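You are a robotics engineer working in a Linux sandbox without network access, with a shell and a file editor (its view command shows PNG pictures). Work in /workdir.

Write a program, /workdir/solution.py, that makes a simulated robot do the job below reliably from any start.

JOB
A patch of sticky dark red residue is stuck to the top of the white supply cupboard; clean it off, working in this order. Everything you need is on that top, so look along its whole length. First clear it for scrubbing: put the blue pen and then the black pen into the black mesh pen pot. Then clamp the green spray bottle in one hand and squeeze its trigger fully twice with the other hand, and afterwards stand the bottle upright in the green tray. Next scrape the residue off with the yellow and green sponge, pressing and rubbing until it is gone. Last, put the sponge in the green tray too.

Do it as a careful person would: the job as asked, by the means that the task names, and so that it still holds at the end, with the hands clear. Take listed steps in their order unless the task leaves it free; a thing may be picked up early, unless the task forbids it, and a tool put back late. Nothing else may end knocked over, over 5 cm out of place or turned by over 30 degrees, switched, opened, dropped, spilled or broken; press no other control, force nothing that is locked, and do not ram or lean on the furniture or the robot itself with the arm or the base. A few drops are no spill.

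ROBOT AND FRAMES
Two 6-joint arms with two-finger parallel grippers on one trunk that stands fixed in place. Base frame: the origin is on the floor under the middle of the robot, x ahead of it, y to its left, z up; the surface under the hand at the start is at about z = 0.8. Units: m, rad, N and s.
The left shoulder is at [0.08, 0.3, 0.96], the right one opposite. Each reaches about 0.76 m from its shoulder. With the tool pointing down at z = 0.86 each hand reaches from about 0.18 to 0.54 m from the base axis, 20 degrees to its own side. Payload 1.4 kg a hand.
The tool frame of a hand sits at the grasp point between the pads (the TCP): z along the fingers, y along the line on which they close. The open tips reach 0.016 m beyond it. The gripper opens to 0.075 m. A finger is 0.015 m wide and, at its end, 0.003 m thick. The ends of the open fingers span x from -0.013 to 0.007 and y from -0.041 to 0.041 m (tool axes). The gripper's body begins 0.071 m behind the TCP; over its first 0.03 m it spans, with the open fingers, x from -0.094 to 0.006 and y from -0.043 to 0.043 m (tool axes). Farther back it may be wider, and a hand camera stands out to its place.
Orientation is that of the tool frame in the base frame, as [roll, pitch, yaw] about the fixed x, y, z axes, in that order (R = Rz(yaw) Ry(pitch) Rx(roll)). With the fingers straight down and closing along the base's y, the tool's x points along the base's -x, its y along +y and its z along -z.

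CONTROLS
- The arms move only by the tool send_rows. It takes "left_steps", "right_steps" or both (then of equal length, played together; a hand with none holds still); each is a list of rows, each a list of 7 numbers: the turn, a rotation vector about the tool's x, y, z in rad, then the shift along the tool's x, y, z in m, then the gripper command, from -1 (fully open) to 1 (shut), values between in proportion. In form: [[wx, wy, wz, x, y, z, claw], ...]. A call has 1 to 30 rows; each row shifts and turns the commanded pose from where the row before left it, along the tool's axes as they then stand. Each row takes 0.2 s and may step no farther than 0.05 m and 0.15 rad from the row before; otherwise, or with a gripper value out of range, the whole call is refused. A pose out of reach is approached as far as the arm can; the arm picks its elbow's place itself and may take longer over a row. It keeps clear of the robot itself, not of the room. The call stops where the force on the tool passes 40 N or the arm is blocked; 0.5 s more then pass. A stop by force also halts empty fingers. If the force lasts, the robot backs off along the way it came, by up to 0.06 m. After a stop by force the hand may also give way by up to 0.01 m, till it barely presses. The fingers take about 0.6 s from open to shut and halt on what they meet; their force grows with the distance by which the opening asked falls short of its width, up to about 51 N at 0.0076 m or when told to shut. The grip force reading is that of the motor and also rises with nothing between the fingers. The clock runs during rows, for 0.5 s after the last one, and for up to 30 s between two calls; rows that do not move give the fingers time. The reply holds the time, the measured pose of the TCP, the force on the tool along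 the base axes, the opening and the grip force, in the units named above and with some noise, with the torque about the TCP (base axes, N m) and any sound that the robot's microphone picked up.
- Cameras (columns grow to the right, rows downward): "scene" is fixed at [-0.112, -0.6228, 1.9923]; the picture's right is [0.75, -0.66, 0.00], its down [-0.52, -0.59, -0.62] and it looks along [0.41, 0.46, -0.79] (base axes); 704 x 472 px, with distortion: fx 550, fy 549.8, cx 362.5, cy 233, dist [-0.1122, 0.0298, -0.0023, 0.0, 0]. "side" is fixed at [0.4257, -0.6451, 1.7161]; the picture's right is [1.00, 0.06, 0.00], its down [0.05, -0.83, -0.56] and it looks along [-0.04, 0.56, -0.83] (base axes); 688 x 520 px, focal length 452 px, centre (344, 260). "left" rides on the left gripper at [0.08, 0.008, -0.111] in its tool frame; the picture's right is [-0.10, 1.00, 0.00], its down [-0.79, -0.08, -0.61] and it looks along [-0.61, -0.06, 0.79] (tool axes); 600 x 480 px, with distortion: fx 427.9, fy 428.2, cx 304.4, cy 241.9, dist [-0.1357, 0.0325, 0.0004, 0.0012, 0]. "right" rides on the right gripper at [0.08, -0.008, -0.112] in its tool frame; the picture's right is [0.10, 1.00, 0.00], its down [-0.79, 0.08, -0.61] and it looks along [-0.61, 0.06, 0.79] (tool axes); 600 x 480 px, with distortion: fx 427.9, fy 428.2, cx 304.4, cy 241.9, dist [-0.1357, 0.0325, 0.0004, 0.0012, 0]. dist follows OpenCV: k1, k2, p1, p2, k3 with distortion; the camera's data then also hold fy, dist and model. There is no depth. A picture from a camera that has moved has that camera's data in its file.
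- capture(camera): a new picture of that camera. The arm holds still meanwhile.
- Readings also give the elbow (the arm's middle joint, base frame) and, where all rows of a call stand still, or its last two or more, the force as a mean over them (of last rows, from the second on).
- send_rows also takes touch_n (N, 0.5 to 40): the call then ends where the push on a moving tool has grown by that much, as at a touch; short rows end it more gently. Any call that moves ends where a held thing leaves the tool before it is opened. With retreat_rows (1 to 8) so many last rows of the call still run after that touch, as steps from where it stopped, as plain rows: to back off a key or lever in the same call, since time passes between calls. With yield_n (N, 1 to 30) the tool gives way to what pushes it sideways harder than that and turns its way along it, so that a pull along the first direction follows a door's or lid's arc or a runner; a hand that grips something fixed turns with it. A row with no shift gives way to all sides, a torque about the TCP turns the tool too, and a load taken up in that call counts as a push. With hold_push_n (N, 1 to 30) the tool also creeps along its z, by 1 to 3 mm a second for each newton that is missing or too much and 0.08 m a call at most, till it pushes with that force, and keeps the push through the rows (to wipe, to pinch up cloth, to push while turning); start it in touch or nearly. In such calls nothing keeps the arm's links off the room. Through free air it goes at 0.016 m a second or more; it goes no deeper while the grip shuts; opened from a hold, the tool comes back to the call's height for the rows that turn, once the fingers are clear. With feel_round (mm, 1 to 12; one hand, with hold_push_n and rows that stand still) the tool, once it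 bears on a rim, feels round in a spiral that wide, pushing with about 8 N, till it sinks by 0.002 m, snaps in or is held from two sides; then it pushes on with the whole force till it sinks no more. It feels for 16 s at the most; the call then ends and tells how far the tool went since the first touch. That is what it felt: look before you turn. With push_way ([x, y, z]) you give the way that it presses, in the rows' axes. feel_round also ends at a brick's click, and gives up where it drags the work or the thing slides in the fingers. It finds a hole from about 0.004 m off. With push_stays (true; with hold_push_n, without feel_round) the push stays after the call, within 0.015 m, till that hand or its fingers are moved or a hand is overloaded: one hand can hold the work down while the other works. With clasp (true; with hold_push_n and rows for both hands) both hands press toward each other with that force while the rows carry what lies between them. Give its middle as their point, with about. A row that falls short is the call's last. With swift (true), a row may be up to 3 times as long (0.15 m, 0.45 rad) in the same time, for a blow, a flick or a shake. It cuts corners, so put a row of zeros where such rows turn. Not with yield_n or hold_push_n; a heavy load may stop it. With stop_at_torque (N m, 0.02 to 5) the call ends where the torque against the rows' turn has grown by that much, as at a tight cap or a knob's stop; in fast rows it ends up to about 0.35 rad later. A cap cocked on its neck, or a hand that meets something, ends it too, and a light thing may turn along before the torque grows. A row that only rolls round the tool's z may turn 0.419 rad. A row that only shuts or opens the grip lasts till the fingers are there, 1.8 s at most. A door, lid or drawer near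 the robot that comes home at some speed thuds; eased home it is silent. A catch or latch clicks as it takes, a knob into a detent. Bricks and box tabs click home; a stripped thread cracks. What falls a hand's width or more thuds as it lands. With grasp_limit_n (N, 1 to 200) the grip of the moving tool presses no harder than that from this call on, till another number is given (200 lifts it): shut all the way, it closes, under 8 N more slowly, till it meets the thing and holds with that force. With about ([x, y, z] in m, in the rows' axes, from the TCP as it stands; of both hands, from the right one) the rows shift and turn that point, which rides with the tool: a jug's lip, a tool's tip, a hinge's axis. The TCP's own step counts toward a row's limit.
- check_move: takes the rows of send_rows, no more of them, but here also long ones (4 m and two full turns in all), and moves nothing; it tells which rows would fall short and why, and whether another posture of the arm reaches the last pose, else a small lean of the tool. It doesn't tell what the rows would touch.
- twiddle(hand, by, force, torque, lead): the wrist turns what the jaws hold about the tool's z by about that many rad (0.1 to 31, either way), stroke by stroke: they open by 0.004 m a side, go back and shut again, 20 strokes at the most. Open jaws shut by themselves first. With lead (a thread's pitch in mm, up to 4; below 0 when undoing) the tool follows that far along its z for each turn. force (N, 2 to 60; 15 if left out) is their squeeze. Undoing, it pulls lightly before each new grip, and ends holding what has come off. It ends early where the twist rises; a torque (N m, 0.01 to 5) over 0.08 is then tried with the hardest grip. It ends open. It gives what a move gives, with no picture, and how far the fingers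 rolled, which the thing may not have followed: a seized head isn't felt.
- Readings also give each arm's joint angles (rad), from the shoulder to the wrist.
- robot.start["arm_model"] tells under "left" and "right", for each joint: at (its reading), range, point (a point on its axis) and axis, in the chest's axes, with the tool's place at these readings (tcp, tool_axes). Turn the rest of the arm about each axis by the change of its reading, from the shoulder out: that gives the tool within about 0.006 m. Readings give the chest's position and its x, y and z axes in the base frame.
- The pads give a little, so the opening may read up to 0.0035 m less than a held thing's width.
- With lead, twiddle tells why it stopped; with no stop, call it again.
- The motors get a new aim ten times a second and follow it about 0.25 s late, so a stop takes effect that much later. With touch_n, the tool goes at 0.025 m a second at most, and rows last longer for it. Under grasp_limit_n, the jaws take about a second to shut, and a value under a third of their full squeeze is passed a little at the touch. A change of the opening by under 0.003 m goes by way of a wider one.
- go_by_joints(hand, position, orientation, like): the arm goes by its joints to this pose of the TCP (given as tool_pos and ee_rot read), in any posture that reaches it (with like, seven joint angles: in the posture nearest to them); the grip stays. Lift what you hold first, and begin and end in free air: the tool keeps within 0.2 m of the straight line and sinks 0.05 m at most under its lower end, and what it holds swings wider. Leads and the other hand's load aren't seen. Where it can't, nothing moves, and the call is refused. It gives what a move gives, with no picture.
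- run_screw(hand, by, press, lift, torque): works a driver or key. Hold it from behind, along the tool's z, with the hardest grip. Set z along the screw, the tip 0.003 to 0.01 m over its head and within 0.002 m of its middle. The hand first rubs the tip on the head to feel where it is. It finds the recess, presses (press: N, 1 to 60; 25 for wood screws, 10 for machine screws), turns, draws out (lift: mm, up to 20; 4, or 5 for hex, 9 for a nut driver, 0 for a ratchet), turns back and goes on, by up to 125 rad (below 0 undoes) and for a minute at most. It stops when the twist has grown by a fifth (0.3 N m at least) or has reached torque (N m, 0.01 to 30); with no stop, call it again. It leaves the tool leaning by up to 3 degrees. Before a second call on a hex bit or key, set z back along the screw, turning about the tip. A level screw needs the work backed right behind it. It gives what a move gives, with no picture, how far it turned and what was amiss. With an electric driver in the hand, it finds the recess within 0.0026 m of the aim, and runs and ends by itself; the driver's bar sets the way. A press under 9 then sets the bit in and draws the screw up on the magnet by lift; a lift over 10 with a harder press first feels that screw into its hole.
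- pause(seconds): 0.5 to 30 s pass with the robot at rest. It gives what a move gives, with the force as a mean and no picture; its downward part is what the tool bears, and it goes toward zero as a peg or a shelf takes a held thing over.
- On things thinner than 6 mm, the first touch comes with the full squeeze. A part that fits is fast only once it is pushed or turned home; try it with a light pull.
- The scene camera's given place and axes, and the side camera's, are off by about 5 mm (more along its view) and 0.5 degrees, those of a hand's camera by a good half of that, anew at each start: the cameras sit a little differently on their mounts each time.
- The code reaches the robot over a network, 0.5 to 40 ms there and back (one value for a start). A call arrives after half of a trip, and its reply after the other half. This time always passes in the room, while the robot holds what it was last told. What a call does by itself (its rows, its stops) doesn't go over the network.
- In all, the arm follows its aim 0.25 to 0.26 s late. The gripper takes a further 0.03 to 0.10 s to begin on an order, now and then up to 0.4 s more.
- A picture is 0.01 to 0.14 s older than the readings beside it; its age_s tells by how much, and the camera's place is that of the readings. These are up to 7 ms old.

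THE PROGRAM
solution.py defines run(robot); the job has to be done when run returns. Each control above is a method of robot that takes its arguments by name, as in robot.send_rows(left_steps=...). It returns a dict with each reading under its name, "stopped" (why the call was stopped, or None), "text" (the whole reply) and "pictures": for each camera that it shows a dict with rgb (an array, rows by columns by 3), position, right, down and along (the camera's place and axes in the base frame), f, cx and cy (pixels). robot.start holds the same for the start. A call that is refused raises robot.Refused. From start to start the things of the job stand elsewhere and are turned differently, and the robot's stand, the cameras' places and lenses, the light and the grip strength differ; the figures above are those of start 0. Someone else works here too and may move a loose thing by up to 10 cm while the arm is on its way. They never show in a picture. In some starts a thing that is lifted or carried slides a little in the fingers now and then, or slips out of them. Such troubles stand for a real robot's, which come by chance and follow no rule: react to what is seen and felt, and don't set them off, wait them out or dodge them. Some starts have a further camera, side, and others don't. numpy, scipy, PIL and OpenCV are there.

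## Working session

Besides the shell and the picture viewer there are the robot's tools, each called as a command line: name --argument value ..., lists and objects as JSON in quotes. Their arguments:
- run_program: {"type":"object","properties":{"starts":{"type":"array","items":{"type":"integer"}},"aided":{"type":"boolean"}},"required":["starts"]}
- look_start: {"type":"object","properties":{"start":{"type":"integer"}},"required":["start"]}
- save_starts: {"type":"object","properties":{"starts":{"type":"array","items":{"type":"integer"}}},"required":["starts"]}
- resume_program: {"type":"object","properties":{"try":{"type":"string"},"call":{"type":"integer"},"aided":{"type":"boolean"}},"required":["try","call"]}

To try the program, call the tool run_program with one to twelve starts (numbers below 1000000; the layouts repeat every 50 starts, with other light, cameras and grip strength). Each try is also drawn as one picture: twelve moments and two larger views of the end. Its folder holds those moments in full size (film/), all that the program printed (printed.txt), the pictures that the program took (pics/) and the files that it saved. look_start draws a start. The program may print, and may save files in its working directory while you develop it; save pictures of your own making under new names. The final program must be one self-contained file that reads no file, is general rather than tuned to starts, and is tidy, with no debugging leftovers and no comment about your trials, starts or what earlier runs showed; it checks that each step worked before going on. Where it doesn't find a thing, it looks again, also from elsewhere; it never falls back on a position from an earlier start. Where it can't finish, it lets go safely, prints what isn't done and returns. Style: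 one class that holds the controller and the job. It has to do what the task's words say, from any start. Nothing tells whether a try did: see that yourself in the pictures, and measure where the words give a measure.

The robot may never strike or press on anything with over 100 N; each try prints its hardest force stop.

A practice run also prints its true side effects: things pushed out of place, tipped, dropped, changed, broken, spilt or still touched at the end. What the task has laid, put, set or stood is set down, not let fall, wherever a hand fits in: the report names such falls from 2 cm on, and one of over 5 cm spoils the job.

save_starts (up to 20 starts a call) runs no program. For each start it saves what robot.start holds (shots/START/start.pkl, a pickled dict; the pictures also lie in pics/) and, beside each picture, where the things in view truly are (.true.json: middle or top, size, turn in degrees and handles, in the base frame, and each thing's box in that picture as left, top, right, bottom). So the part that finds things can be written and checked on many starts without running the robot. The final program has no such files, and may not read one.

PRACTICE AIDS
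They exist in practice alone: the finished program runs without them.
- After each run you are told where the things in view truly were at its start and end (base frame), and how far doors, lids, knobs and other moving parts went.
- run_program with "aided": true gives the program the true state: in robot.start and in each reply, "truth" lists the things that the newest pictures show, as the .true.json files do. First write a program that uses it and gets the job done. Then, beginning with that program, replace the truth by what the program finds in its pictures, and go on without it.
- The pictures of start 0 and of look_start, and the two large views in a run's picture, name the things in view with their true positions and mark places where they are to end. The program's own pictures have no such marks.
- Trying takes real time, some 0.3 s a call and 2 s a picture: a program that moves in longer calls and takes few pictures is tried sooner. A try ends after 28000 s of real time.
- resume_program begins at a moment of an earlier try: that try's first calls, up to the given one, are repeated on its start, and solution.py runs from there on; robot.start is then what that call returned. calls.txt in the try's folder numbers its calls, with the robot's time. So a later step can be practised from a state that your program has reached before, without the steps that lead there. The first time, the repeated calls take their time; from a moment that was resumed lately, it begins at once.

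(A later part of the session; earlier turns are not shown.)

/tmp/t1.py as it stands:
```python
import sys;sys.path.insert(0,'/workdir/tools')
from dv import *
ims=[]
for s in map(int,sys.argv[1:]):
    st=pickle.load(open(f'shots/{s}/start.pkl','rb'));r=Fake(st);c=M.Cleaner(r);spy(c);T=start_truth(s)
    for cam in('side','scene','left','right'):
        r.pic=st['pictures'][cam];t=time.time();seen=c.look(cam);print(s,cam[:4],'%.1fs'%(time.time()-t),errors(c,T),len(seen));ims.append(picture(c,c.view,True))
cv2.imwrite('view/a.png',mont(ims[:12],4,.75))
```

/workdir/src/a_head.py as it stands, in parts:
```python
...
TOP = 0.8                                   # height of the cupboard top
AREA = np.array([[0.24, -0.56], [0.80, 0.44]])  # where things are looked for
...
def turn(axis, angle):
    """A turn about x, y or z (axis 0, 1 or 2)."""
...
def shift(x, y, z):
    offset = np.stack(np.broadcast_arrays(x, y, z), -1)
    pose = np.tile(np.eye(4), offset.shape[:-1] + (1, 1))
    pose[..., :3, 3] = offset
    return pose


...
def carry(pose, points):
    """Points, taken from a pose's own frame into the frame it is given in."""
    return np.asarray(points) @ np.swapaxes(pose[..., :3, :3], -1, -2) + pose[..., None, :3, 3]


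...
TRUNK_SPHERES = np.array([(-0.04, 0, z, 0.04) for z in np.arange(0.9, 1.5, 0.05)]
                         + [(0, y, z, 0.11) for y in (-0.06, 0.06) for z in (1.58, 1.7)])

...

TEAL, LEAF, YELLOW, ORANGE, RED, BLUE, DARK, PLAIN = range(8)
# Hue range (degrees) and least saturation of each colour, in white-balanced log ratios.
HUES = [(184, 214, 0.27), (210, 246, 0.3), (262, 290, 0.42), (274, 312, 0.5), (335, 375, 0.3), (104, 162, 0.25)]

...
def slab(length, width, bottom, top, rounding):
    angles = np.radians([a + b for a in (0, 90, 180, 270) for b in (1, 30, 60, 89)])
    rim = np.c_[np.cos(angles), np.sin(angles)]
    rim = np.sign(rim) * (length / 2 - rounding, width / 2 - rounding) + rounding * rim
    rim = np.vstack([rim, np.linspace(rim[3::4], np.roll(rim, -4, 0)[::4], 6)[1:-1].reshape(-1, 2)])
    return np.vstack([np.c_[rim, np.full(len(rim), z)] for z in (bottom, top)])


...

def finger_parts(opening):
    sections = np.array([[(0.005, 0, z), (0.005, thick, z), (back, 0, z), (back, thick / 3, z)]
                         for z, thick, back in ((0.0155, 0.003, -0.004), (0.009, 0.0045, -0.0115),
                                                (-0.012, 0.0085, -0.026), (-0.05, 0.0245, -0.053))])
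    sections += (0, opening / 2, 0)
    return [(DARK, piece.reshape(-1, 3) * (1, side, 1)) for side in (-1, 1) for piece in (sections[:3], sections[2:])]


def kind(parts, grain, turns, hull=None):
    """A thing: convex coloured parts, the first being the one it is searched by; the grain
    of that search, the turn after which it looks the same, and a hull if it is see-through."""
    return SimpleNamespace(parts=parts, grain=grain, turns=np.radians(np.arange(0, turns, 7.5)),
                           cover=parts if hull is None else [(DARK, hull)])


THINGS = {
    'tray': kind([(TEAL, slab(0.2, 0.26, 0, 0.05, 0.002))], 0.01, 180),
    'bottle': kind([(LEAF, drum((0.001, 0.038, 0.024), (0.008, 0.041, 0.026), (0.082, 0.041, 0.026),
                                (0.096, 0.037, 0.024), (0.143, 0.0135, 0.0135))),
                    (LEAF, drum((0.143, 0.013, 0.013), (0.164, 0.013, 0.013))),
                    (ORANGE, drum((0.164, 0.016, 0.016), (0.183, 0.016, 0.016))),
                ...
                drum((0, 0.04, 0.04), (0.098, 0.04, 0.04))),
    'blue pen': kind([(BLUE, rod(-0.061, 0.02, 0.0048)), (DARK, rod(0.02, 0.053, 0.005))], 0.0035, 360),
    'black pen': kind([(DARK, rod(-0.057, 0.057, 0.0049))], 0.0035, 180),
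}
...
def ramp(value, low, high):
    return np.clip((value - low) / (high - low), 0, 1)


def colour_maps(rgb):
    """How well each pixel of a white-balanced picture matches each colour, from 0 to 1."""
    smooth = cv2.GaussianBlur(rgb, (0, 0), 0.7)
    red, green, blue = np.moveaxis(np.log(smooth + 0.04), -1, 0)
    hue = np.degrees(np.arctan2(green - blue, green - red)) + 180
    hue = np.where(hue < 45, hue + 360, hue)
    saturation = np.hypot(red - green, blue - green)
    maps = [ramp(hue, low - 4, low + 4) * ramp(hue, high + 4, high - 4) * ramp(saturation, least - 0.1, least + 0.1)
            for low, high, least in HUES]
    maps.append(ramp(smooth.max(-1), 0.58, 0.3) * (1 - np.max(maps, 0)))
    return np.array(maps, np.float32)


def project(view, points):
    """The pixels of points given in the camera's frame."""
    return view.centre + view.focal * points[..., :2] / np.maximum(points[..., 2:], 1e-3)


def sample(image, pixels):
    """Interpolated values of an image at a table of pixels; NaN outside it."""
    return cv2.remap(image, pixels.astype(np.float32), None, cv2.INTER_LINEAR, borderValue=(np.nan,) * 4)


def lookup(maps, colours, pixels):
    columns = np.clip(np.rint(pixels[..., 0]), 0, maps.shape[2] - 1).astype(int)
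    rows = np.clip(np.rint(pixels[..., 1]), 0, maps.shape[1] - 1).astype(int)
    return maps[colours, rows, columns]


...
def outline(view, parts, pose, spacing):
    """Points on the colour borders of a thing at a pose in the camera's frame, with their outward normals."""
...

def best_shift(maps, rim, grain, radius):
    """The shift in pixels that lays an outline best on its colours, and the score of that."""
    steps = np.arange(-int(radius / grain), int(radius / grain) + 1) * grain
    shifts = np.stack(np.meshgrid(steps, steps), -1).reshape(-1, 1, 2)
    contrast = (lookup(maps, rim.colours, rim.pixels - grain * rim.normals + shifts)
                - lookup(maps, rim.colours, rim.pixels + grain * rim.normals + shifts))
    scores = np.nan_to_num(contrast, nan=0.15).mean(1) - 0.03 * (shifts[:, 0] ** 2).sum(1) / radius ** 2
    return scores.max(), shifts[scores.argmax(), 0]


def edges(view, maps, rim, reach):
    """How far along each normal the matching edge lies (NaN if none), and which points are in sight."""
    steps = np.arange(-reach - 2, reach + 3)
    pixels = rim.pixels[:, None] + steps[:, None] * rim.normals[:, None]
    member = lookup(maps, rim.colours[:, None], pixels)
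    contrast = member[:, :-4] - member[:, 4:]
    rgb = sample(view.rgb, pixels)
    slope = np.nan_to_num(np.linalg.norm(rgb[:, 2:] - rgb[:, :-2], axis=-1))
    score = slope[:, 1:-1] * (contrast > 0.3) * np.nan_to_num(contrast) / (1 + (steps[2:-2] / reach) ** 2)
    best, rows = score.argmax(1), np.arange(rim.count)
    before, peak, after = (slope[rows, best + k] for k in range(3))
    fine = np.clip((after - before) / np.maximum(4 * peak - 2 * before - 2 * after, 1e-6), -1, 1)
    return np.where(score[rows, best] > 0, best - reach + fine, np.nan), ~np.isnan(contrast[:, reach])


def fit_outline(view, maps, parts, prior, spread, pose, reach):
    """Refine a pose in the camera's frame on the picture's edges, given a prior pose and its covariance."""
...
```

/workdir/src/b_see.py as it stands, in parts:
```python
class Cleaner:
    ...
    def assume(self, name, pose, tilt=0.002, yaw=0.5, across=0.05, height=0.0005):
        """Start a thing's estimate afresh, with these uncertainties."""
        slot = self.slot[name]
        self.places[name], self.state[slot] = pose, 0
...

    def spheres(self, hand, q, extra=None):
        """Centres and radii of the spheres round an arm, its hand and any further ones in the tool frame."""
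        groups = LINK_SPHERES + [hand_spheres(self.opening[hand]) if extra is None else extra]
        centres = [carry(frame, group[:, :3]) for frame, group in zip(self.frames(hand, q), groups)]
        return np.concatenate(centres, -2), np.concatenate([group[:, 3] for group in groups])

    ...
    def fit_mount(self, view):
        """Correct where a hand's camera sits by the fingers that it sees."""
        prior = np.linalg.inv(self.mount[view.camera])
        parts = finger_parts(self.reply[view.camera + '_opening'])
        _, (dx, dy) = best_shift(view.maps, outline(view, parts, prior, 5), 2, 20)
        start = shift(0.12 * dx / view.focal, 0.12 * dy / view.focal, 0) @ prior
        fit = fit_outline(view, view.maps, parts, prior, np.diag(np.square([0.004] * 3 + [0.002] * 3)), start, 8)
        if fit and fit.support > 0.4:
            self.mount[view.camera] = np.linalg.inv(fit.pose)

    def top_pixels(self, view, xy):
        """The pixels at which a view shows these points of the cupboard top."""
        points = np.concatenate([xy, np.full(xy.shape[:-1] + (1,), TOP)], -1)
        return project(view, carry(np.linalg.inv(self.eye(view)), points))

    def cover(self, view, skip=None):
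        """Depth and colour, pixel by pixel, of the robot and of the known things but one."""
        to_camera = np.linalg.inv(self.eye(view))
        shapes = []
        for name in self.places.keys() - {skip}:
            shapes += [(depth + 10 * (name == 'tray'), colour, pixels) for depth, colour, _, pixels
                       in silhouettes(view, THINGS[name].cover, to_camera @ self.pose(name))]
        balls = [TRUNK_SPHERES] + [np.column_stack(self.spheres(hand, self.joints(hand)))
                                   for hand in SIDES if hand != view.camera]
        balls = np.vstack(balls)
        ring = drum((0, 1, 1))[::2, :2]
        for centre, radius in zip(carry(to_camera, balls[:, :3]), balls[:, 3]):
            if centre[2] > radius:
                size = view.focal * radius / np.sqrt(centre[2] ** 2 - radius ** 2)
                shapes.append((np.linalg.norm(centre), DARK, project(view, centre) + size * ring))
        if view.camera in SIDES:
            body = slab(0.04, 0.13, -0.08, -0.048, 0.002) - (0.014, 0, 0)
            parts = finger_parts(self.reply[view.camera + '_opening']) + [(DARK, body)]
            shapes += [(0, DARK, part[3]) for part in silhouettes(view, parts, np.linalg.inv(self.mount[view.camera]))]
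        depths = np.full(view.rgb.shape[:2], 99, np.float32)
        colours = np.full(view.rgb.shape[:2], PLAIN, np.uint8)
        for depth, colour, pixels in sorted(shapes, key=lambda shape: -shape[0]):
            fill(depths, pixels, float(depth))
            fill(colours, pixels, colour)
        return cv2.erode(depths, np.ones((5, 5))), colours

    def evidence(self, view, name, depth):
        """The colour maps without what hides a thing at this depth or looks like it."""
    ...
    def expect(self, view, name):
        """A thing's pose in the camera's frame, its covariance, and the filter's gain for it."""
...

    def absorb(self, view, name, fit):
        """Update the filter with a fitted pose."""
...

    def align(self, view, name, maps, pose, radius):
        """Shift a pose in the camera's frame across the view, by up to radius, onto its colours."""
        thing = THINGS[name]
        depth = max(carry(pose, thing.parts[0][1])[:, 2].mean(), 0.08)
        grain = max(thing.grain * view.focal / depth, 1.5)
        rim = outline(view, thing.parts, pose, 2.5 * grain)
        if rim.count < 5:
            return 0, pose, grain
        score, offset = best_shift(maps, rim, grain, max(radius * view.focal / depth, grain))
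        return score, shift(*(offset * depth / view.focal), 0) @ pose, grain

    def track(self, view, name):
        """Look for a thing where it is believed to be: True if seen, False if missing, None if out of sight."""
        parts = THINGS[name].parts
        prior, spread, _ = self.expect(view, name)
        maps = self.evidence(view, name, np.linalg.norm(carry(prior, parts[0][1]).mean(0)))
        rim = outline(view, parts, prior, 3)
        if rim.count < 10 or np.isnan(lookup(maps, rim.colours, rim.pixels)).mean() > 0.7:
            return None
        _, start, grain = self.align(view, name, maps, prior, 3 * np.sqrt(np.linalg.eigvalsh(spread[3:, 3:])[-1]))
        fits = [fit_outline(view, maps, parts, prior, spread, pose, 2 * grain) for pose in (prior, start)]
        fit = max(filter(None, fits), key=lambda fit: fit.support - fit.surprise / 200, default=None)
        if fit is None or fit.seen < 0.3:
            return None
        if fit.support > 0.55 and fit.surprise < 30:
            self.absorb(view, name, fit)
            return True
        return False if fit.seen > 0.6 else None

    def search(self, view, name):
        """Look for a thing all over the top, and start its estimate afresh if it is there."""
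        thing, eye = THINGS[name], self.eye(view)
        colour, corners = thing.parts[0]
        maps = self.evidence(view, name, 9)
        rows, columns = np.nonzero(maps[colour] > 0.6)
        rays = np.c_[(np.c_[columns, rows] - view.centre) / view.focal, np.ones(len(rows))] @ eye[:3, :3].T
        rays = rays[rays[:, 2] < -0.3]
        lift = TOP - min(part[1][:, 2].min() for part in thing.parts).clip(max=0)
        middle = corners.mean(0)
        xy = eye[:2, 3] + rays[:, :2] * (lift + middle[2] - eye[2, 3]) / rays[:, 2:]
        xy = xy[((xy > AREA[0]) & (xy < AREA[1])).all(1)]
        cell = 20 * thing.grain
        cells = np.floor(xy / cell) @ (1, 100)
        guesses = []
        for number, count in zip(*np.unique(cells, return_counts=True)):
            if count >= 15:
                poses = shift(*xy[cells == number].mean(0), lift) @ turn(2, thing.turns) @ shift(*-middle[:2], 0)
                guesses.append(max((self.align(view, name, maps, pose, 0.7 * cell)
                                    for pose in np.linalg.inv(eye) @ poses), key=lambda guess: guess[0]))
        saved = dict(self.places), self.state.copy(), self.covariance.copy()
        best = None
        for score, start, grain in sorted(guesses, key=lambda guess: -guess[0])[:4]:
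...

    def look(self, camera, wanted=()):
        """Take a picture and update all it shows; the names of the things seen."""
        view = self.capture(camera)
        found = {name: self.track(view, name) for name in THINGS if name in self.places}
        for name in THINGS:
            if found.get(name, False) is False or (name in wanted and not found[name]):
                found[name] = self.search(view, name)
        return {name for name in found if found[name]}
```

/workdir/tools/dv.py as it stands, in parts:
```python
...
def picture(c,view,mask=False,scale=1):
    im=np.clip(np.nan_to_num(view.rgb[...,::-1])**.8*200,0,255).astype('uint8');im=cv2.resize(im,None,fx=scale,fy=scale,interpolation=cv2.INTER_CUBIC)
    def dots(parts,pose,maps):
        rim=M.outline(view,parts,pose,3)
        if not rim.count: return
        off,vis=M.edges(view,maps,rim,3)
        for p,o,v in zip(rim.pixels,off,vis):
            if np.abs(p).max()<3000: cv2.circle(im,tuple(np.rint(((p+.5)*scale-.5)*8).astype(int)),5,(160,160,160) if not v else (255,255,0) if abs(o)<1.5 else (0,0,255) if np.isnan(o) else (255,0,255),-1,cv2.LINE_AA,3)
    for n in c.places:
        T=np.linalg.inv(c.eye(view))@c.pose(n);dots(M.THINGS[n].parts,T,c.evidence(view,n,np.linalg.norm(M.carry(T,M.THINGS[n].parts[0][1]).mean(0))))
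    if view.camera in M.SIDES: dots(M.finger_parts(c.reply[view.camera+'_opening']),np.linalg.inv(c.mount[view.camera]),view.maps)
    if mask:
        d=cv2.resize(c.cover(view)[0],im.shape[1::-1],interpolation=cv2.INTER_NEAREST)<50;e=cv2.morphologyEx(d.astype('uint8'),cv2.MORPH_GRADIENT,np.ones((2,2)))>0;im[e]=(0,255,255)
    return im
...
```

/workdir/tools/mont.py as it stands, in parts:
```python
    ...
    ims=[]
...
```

View /workdir/view/a.png

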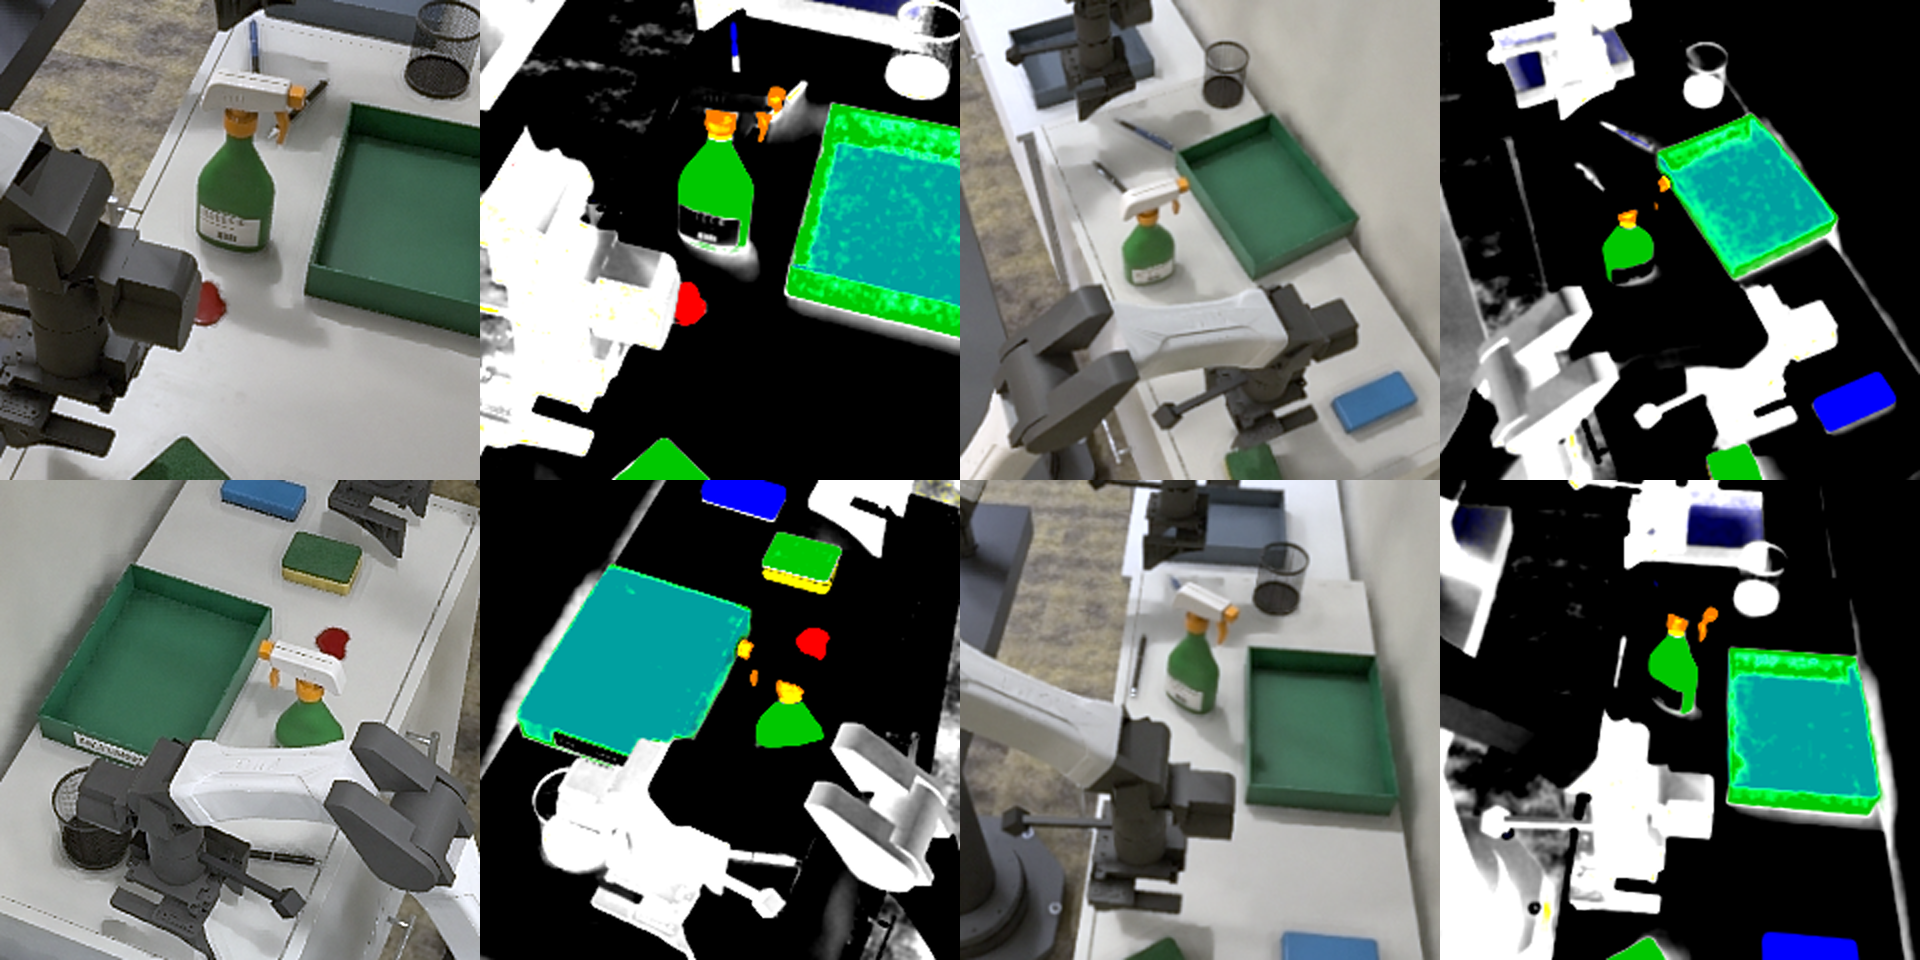

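```bash
cd /workdir; python3 - <<'E'
import re
a=open('src/a_head.py').read();b=open('src/b_see.py').read()
a=a.replace("TEAL, LEAF, YELLOW, ORANGE, RED, BLUE, DARK, PLAIN = range(8)","GREEN, YELLOW, ORANGE, BLUE, DARK, PLAIN = range(6)").replace("TEAL","GREEN").replace("LEAF","GREEN")
a=a.replace("[(184, 214, 0.27), (210, 246, 0.3), (262, 290, 0.42), (274, 312, 0.5), (335, 375, 0.3), (104, 162, 0.25)]","[(184, 246, 0.28), (262, 290, 0.42), (274, 312, 0.5), (104, 162, 0.23)]")
a=a.replace("    hue = np.where(hue < 45, hue + 360, hue)\n","")
a=a.replace("maps.append(ramp(smooth.max(-1), 0.58, 0.3) * (1 - np.max(maps, 0)))","maps.append(ramp(smooth.max(-1), 0.58, 0.3) * (1 - np.max([maps[GREEN], maps[BLUE]], 0)))")
a=a.replace("""+ [(0, y, z, 0.11) for y in (-0.06, 0.06) for z in (1.58, 1.7)])""","""+ [(-0.02, y, z, 0.06) for y in (-0.05, 0, 0.05) for z in (1.54, 1.6)])""")
i=a.index("def best_shift");j=a.index("def edges")
a=a[:i]+'''def sideways(radius, step):
    """A grid of shifts across a camera's view, short ones first."""
    steps = np.arange(-int(radius / step), int(radius / step) + 1) * step
    shifts = np.stack(np.meshgrid(steps, steps, 0), -1).reshape(-1, 3)
    return shifts[np.argsort(np.linalg.norm(shifts, axis=1))]


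def best_shift(view, maps, thing, pose, shifts):
    """Of these shifts of a pose in the camera's frame, the one that lays the outline best on its colours."""
    grain = max(thing.grain * view.focal / max(carry(pose, thing.parts[0][1])[:, 2].mean(), 0.08), 1.5)
    rim = outline(view, thing.parts, pose, 2.5 * grain)
    if rim.count < 5:
        return SimpleNamespace(score=0, pose=pose, grain=grain)
    pixels = project(view, carry(pose, rim.points) + shifts[:, None])
    inner, outer = (lookup(maps, rim.colours, pixels + side * grain * rim.normals) for side in (-1, 1))
    scores = np.nan_to_num(inner - outer, nan=0.1).mean(1)
    beyond = lookup(maps, DARK, project(view, carry(pose, thing.clear) + shifts[:, None]))
    scores -= 0.2 * np.nan_to_num(beyond, nan=0.2).sum(1)
    return SimpleNamespace(score=scores.max(), pose=shift(*shifts[scores.argmax()]) @ pose, grain=grain)


'''+a[j:]
i=a.index("def finger_parts");j=a.index("THINGS = {")
a=a[:i]+'''def kind(parts, grain, symmetry, hull=None, clear=()):
    """A sort of thing: its convex coloured parts, the first being the one it is searched by; the
    grain of that search; the turn in degrees after which it looks the same; its hull, if it is
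    see-through; and points beside it that are never dark."""
    return SimpleNamespace(parts=parts, grain=grain, turns=np.radians(np.arange(0, symmetry, 7.5)),
                           cover=parts if hull is None else [(DARK, hull)], clear=np.reshape(clear, (-1, 3)))


def gripper(opening):
    """The gripper as its own camera sees it."""
    sections = np.array([[(0.005, 0, z), (0.005, thick, z), (back, 0, z), (back, thick / 3, z)]
                         for z, thick, back in ((0.0155, 0.003, -0.004), (0.009, 0.0045, -0.0115),
                                                (-0.012, 0.0085, -0.026), (-0.05, 0.0245, -0.053),
                                                (-0.064, 0.026, -0.062))]) + (0, opening / 2, 0)
    fingers = [(DARK, piece.reshape(-1, 3) * (1, side, 1))
               for side in (-1, 1) for piece in (sections[:3], sections[2:])]
    return kind(fingers + [(PLAIN, slab(0.024, 0.124, -0.085, -0.06, 0.002))], 0.001, 360)


PEN_ENDS = [(x, 0, 0) for x in (-0.095, -0.078, 0.078, 0.095)]
'''+a[j:]
a=a.replace("0.0035, 360),","0.0035, 360),").replace("0.0035, 180),","0.0035, 180, clear=PEN_ENDS),")
i=b.index("        parts = finger_parts(self.reply[view.camera + '_opening'])\n        _,");j=b.index("        if fit and fit.support > 0.4")
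b=b[:i]+'''        fingers = gripper(self.reply[view.camera + '_opening'])
        start = best_shift(view, view.maps, fingers, prior, sideways(0.008, 0.0007)).pose
        spread = np.diag(np.square([0.004] * 3 + [0.002] * 3))
        fit = fit_outline(view, view.maps, fingers.parts, prior, spread, start, 10)
'''+b[j:]
b=b.replace("""            body = slab(0.04, 0.13, -0.08, -0.048, 0.002) - (0.014, 0, 0)
            parts = finger_parts(self.reply[view.camera + '_opening']) + [(DARK, body)]
""","""            parts = gripper(self.reply[view.camera + '_opening']).parts
""")
i=b.index("    def align(");j=b.index("    def look(")
b=b[:i]+'''    def track(self, view, name):
        """Look for a thing where it is believed to be: True if seen, False if missing, None if out of sight."""
        thing = THINGS[name]
        prior, spread, _ = self.expect(view, name)
        maps = self.evidence(view, name, np.linalg.norm(carry(prior, thing.parts[0][1]).mean(0)))
        rim = outline(view, thing.parts, prior, 3)
        if rim.count < 10 or np.isnan(lookup(maps, rim.colours, rim.pixels)).mean() > 0.7:
            return None
        radius = np.clip(3 * np.sqrt(np.linalg.eigvalsh(spread[3:, 3:])[-1]), 0.01, 0.07)
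        guess = best_shift(view, maps, thing, prior, sideways(radius, 0.7 * thing.grain))
        fits = [fit_outline(view, maps, thing.parts, prior, spread, pose, 2 * guess.grain)
                for pose in (prior, guess.pose)]
        fit = max(filter(None, fits), key=lambda fit: fit.support - fit.surprise / 200, default=None)
        if fit is None or fit.seen < 0.3:
            return None
        if fit.support > 0.55 and fit.surprise < 30:
            self.absorb(view, name, fit)
            return True
        return False if fit.seen > 0.6 else None

    def guesses(self, view, name, maps):
        """Rough poses at which a view may show a thing resting on the top, the likeliest first."""
        thing, eye = THINGS[name], self.eye(view)
        colour, corners = thing.parts[0]
        middle, lift = corners.mean(0), TOP - min(corners[:, 2].min(), 0)
        (near, right), (far, left) = AREA
        grid = np.mgrid[near:far:thing.grain, right:left:thing.grain].T
        shown = sample(maps[colour], self.top_pixels(view, grid, lift + middle[2])) > 0.5
        shown = cv2.dilate(shown.astype(np.uint8), np.ones((3, 3) if 'pen' in name else (9, 9)))
        points = grid[(shown > 0) & (grid[..., 0] < self.wall() - 0.03)]
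        cells = np.floor(points / 0.2) @ (1, 100)
        found = []
        for cell in np.unique(cells):
            centre = points[cells == cell].mean(0)
            shifts = (points[cells == cell] - centre) @ eye[:2, :3]
            poses = np.linalg.inv(eye) @ shift(*centre, lift) @ turn(2, thing.turns) @ shift(*-middle[:2], 0)
            found += [best_shift(view, maps, thing, pose, shifts) for pose in poses]
        return sorted((guess for guess in found if guess.score > 0.3), key=lambda guess: -guess.score)

    def search(self, view, name):
        """Look for a thing all over the top, and start its estimate afresh if it is there."""
        maps, eye = self.evidence(view, name, 9), self.eye(view)
        saved = dict(self.places), self.state.copy(), self.covariance.copy()
        found = []
        for guess in self.guesses(view, name, maps)[:5]:
            self.assume(name, eye @ guess.pose)
            prior, spread, _ = self.expect(view, name)
            fit = fit_outline(view, maps, THINGS[name].parts, prior, spread, prior, 3 * guess.grain)
            if fit and fit.seen > 0.55 and fit.support > 0.68 and fit.surprise < 25:
                found.append((guess.score + fit.support, eye @ guess.pose, fit))
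        self.places, self.state, self.covariance = saved
        if found:
            _, pose, fit = max(found, key=lambda entry: entry[0])
            self.assume(name, pose)
            self.absorb(view, name, fit)
        return bool(found)

'''+b[j:]
b=b.replace('''    def top_pixels(self, view, xy):
        """The pixels at which a view shows these points of the cupboard top."""
        points = np.concatenate([xy, np.full(xy.shape[:-1] + (1,), TOP)], -1)''','''    def top_pixels(self, view, xy, height=TOP):
        """The pixels at which a view shows these points of a level plane."""
        points = np.concatenate([xy, np.full(xy.shape[:-1] + (1,), height)], -1)''')
b=b.replace('''    def spheres(self''','''    def wall(self):
        """The wall lies no nearer than the backs of the things that stand before it."""
        if 'tray' not in self.places:
            return AREA[1, 0]
        return max(carry(self.pose(name), THINGS[name].cover[0][1])[:, 0].max()
                   for name in ('tray', 'pot') if name in self.places)

    def spheres(self''')
open('src/a_head.py','w').write(a);open('src/b_see.py','w').write(b)
s=open('tools/dv.py').read().replace("M.finger_parts(c.reply[view.camera+'_opening'])","M.gripper(c.reply[view.camera+'_opening']).parts");open('tools/dv.py','w').write(s)
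E
python3 /tmp/t1.py 0 1 2 3 4 5 6 7
```

```text
0 side 4.7s tray  -1   7  -0° | bottl ---- | spong ---- | wiper  -1   5   0° | pot ---- | blue   -3  10   0° | black  -8   2  -0° 4
0 scen 2.0s tray   2   7  -0° | bottl ---- | spong ---- | wiper   3   6   0° | pot ---- | blue    1   8  -0° | black  -2   0   0° 4
0 left 0.2s tray   2   4  -0° | bottl ---- | spong ---- | wiper   4   4   0° | pot ---- | blue    1   5  -0° | black  -2  -2   0° 1
0 righ 1.8s tray   2   4  -0° | bottl ---- | spong  31  12  88° | wiper   4   4   0° | pot ---- | blue    1   5  -0° | black  -2  -2   0° 1
1 side 2.9s tray   3   2   0° | bottl   2   2  -0° | spong ---- | wiper ---- | pot   5   2   0° | blue  ---- | black   4   3  -1° 4
1 scen 0.8s tray  -1   2   0° | bottl  -2   3   0° | spong  -2   2   1° | wiper  -4   2  -0° | pot   0   2   0° | blue   -1   3  -1° | black   1   4  -1° 7
1 left 0.3s tray  -1   2   0° | bottl  -1   2   0° | spong  -2   2   1° | wiper  -4   2  -0° | pot   0   2   0° | blue   -1   3  -0° | black   1   3  -1° 2
1 righ 0.2s tray  -2   2   0° | bottl  -2   2   0° | spong  -3   2   1° | wiper  -5   2  -0° | pot  -0   2   0° | blue   -2   4  -0° | black   0   3  -1° 1
2 side 3.8s tray  -3   5  -0° | bottl  -3   3   2° | spong ---- | wiper  -3   2  -0° | pot  -3   9   0° | blue   -5  12   1° | black 162 -561 -71° 6
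2 scen 1.2s tray  -3  -0  -0° | bottl  -3  -1   1° | spong  -4  -5  -4° | wiper  -3  -2  -0° | pot  -5   3   0° | blue   -1  -1  -1° | black 162 -565 -71° 5
2 left 0.3s tray  -3  -0  -0° | bottl  -3  -1   1° | spong  -4  -5  -4° | wiper  -3  -2  -0° | pot  -5   3   0° | blue   -1  -1  -2° | black 162 -565 -71° 1
2 righ 0.3s tray  -3   0  -0° | bottl  -3  -1   1° | spong  -3  -5  -3° | wiper  -3  -1  -0° | pot  -4   4   0° | blue   -1  -0  -2° | black 162 -564 -71° 1
3 side 2.8s tray   2  -6  -0° | bottl   1  -3  -1° | spong  -0  -5   0° | wiper  -1  -4  -0° | pot ---- | blue  ---- | black 261  99   1° 5
3 scen 2.0s tray   2   2  -0° | bottl   2   2   0° | spong   4   1  -0° | wiper   1   3  -0° | pot ---- | blue   -7  10  -1° | black 260 105   1° 5
3 left 0.2s tray   3  -1  -0° | bottl   3  -0   0° | spong   5  -1  -0° | wiper   2   1  -0° | pot ---- | blue   -6   7   0° | black 261 103   1° 1
3 righ 0.3s tray   3  -1  -0° | bottl   3  -0   0° | spong   4  -1   0° | wiper   2   1  -0° | pot ---- | blue   -6   7   0° | black 260 103   1° 1
4 side 3.6s tray  -2  -1  -0° | bottl ---- | spong ---- | wiper  -3   0  -0° | pot ---- | blue   -0   3  -1° | black   1   3   0° 4
4 scen 1.6s tray  -4   6  -0° | bottl ---- | spong ---- | wiper  -3   7  -0° | pot ---- | blue   -3  10  -1° | black  -1  11   0° 3
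4 left 0.2s tray  -6   6  -0° | bottl ---- | spong ---- | wiper  -5   7  -0° | pot ---- | blue   -4  10  -2° | black  -3  10   0° 1
4 righ 2.4s tray  -6   6  -0° | bottl ---- | spong -15   5  -1° | wiper  -5   7  -0° | pot ---- | blue   -4  10  -2° | black  -3  10   0° 1
5 side 5.2s tray ---- | bottl  -4  11   0° | spong  -4  18   1° | wiper  -9  20  -2° | pot ---- | blue  ---- | black   0   9   0° 4
5 scen 0.7s tray ---- | bottl  -3   9  -0° | spong  -3  15   1° | wiper  -8  18  -2° | pot ---- | blue    1   6  -1° | black   1   7   0° 4
5 left 0.3s tray ---- | bottl  -3   9  -0° | spong  -3  15   1° | wiper  -8  18  -2° | pot ---- | blue    1   6  -1° | black   1   7   0° 0
5 righ 0.4s tray ---- | bottl  -2   4  -0° | spong  -2   9   1° | wiper  -7  11  -2° | pot ---- | blue    2   2  -1° | black   2   3   0° 1
6 side 3.2s tray  -0  -5  -0° | bottl ---- | spong ---- | wiper  -1  -7  -0° | pot  -0  -3   0° | blue  ---- | black 259 -254 -16° 4
6 scen 1.7s tray   1  -4  -0° | bottl   2  -2  -2° | spong ---- | wiper   0  -6  -0° | pot   3  -2   0° | blue    1  -7  -0° | black 261 -254 -16° 5
6 left 0.2s tray   1  -4  -0° | bottl   2  -1  -2° | spong ---- | wiper   0  -6  -0° | pot   3  -2   0° | blue    1  -6   1° | black 261 -253 -16° 1
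6 righ 0.6s tray   1  -4  -0° | bottl   2  -1  -2° | spong  -5   1   1° | wiper   0  -6  -0° | pot   3  -2   0° | blue    1  -6   1° | black 261 -253 -16° 1
7 side 3.6s tray  -5   8  -0° | bottl  -6   7  -2° | spong  -6   4   1° | wiper  -5   5   0° | pot  -6  11   0° | blue   -7  11   1° | black 182 -267  19° 7
7 scen 0.6s tray  -2   5  -0° | bottl  -4   3  -3° | spong  -3   1   1° | wiper  -3   3   0° | pot  -5   7   0° | blue   -5   7   1° | black 193 -269  19° 6
7 left 0.3s tray  -2   4  -0° | bottl  -3   3  -3° | spong  -3  -0   1° | wiper  -2   2   0° | pot  -4   7   0° | blue   -4   6   1° | black 194 -269  19° 1
7 righ 0.3s tray  -1   5  -0° | bottl  -2   3  -3° | spong  -2   0   1° | wiper  -1   3   0° | pot  -2   7   0° | blue   -3   6   1° | black 195 -269  19° 1
```

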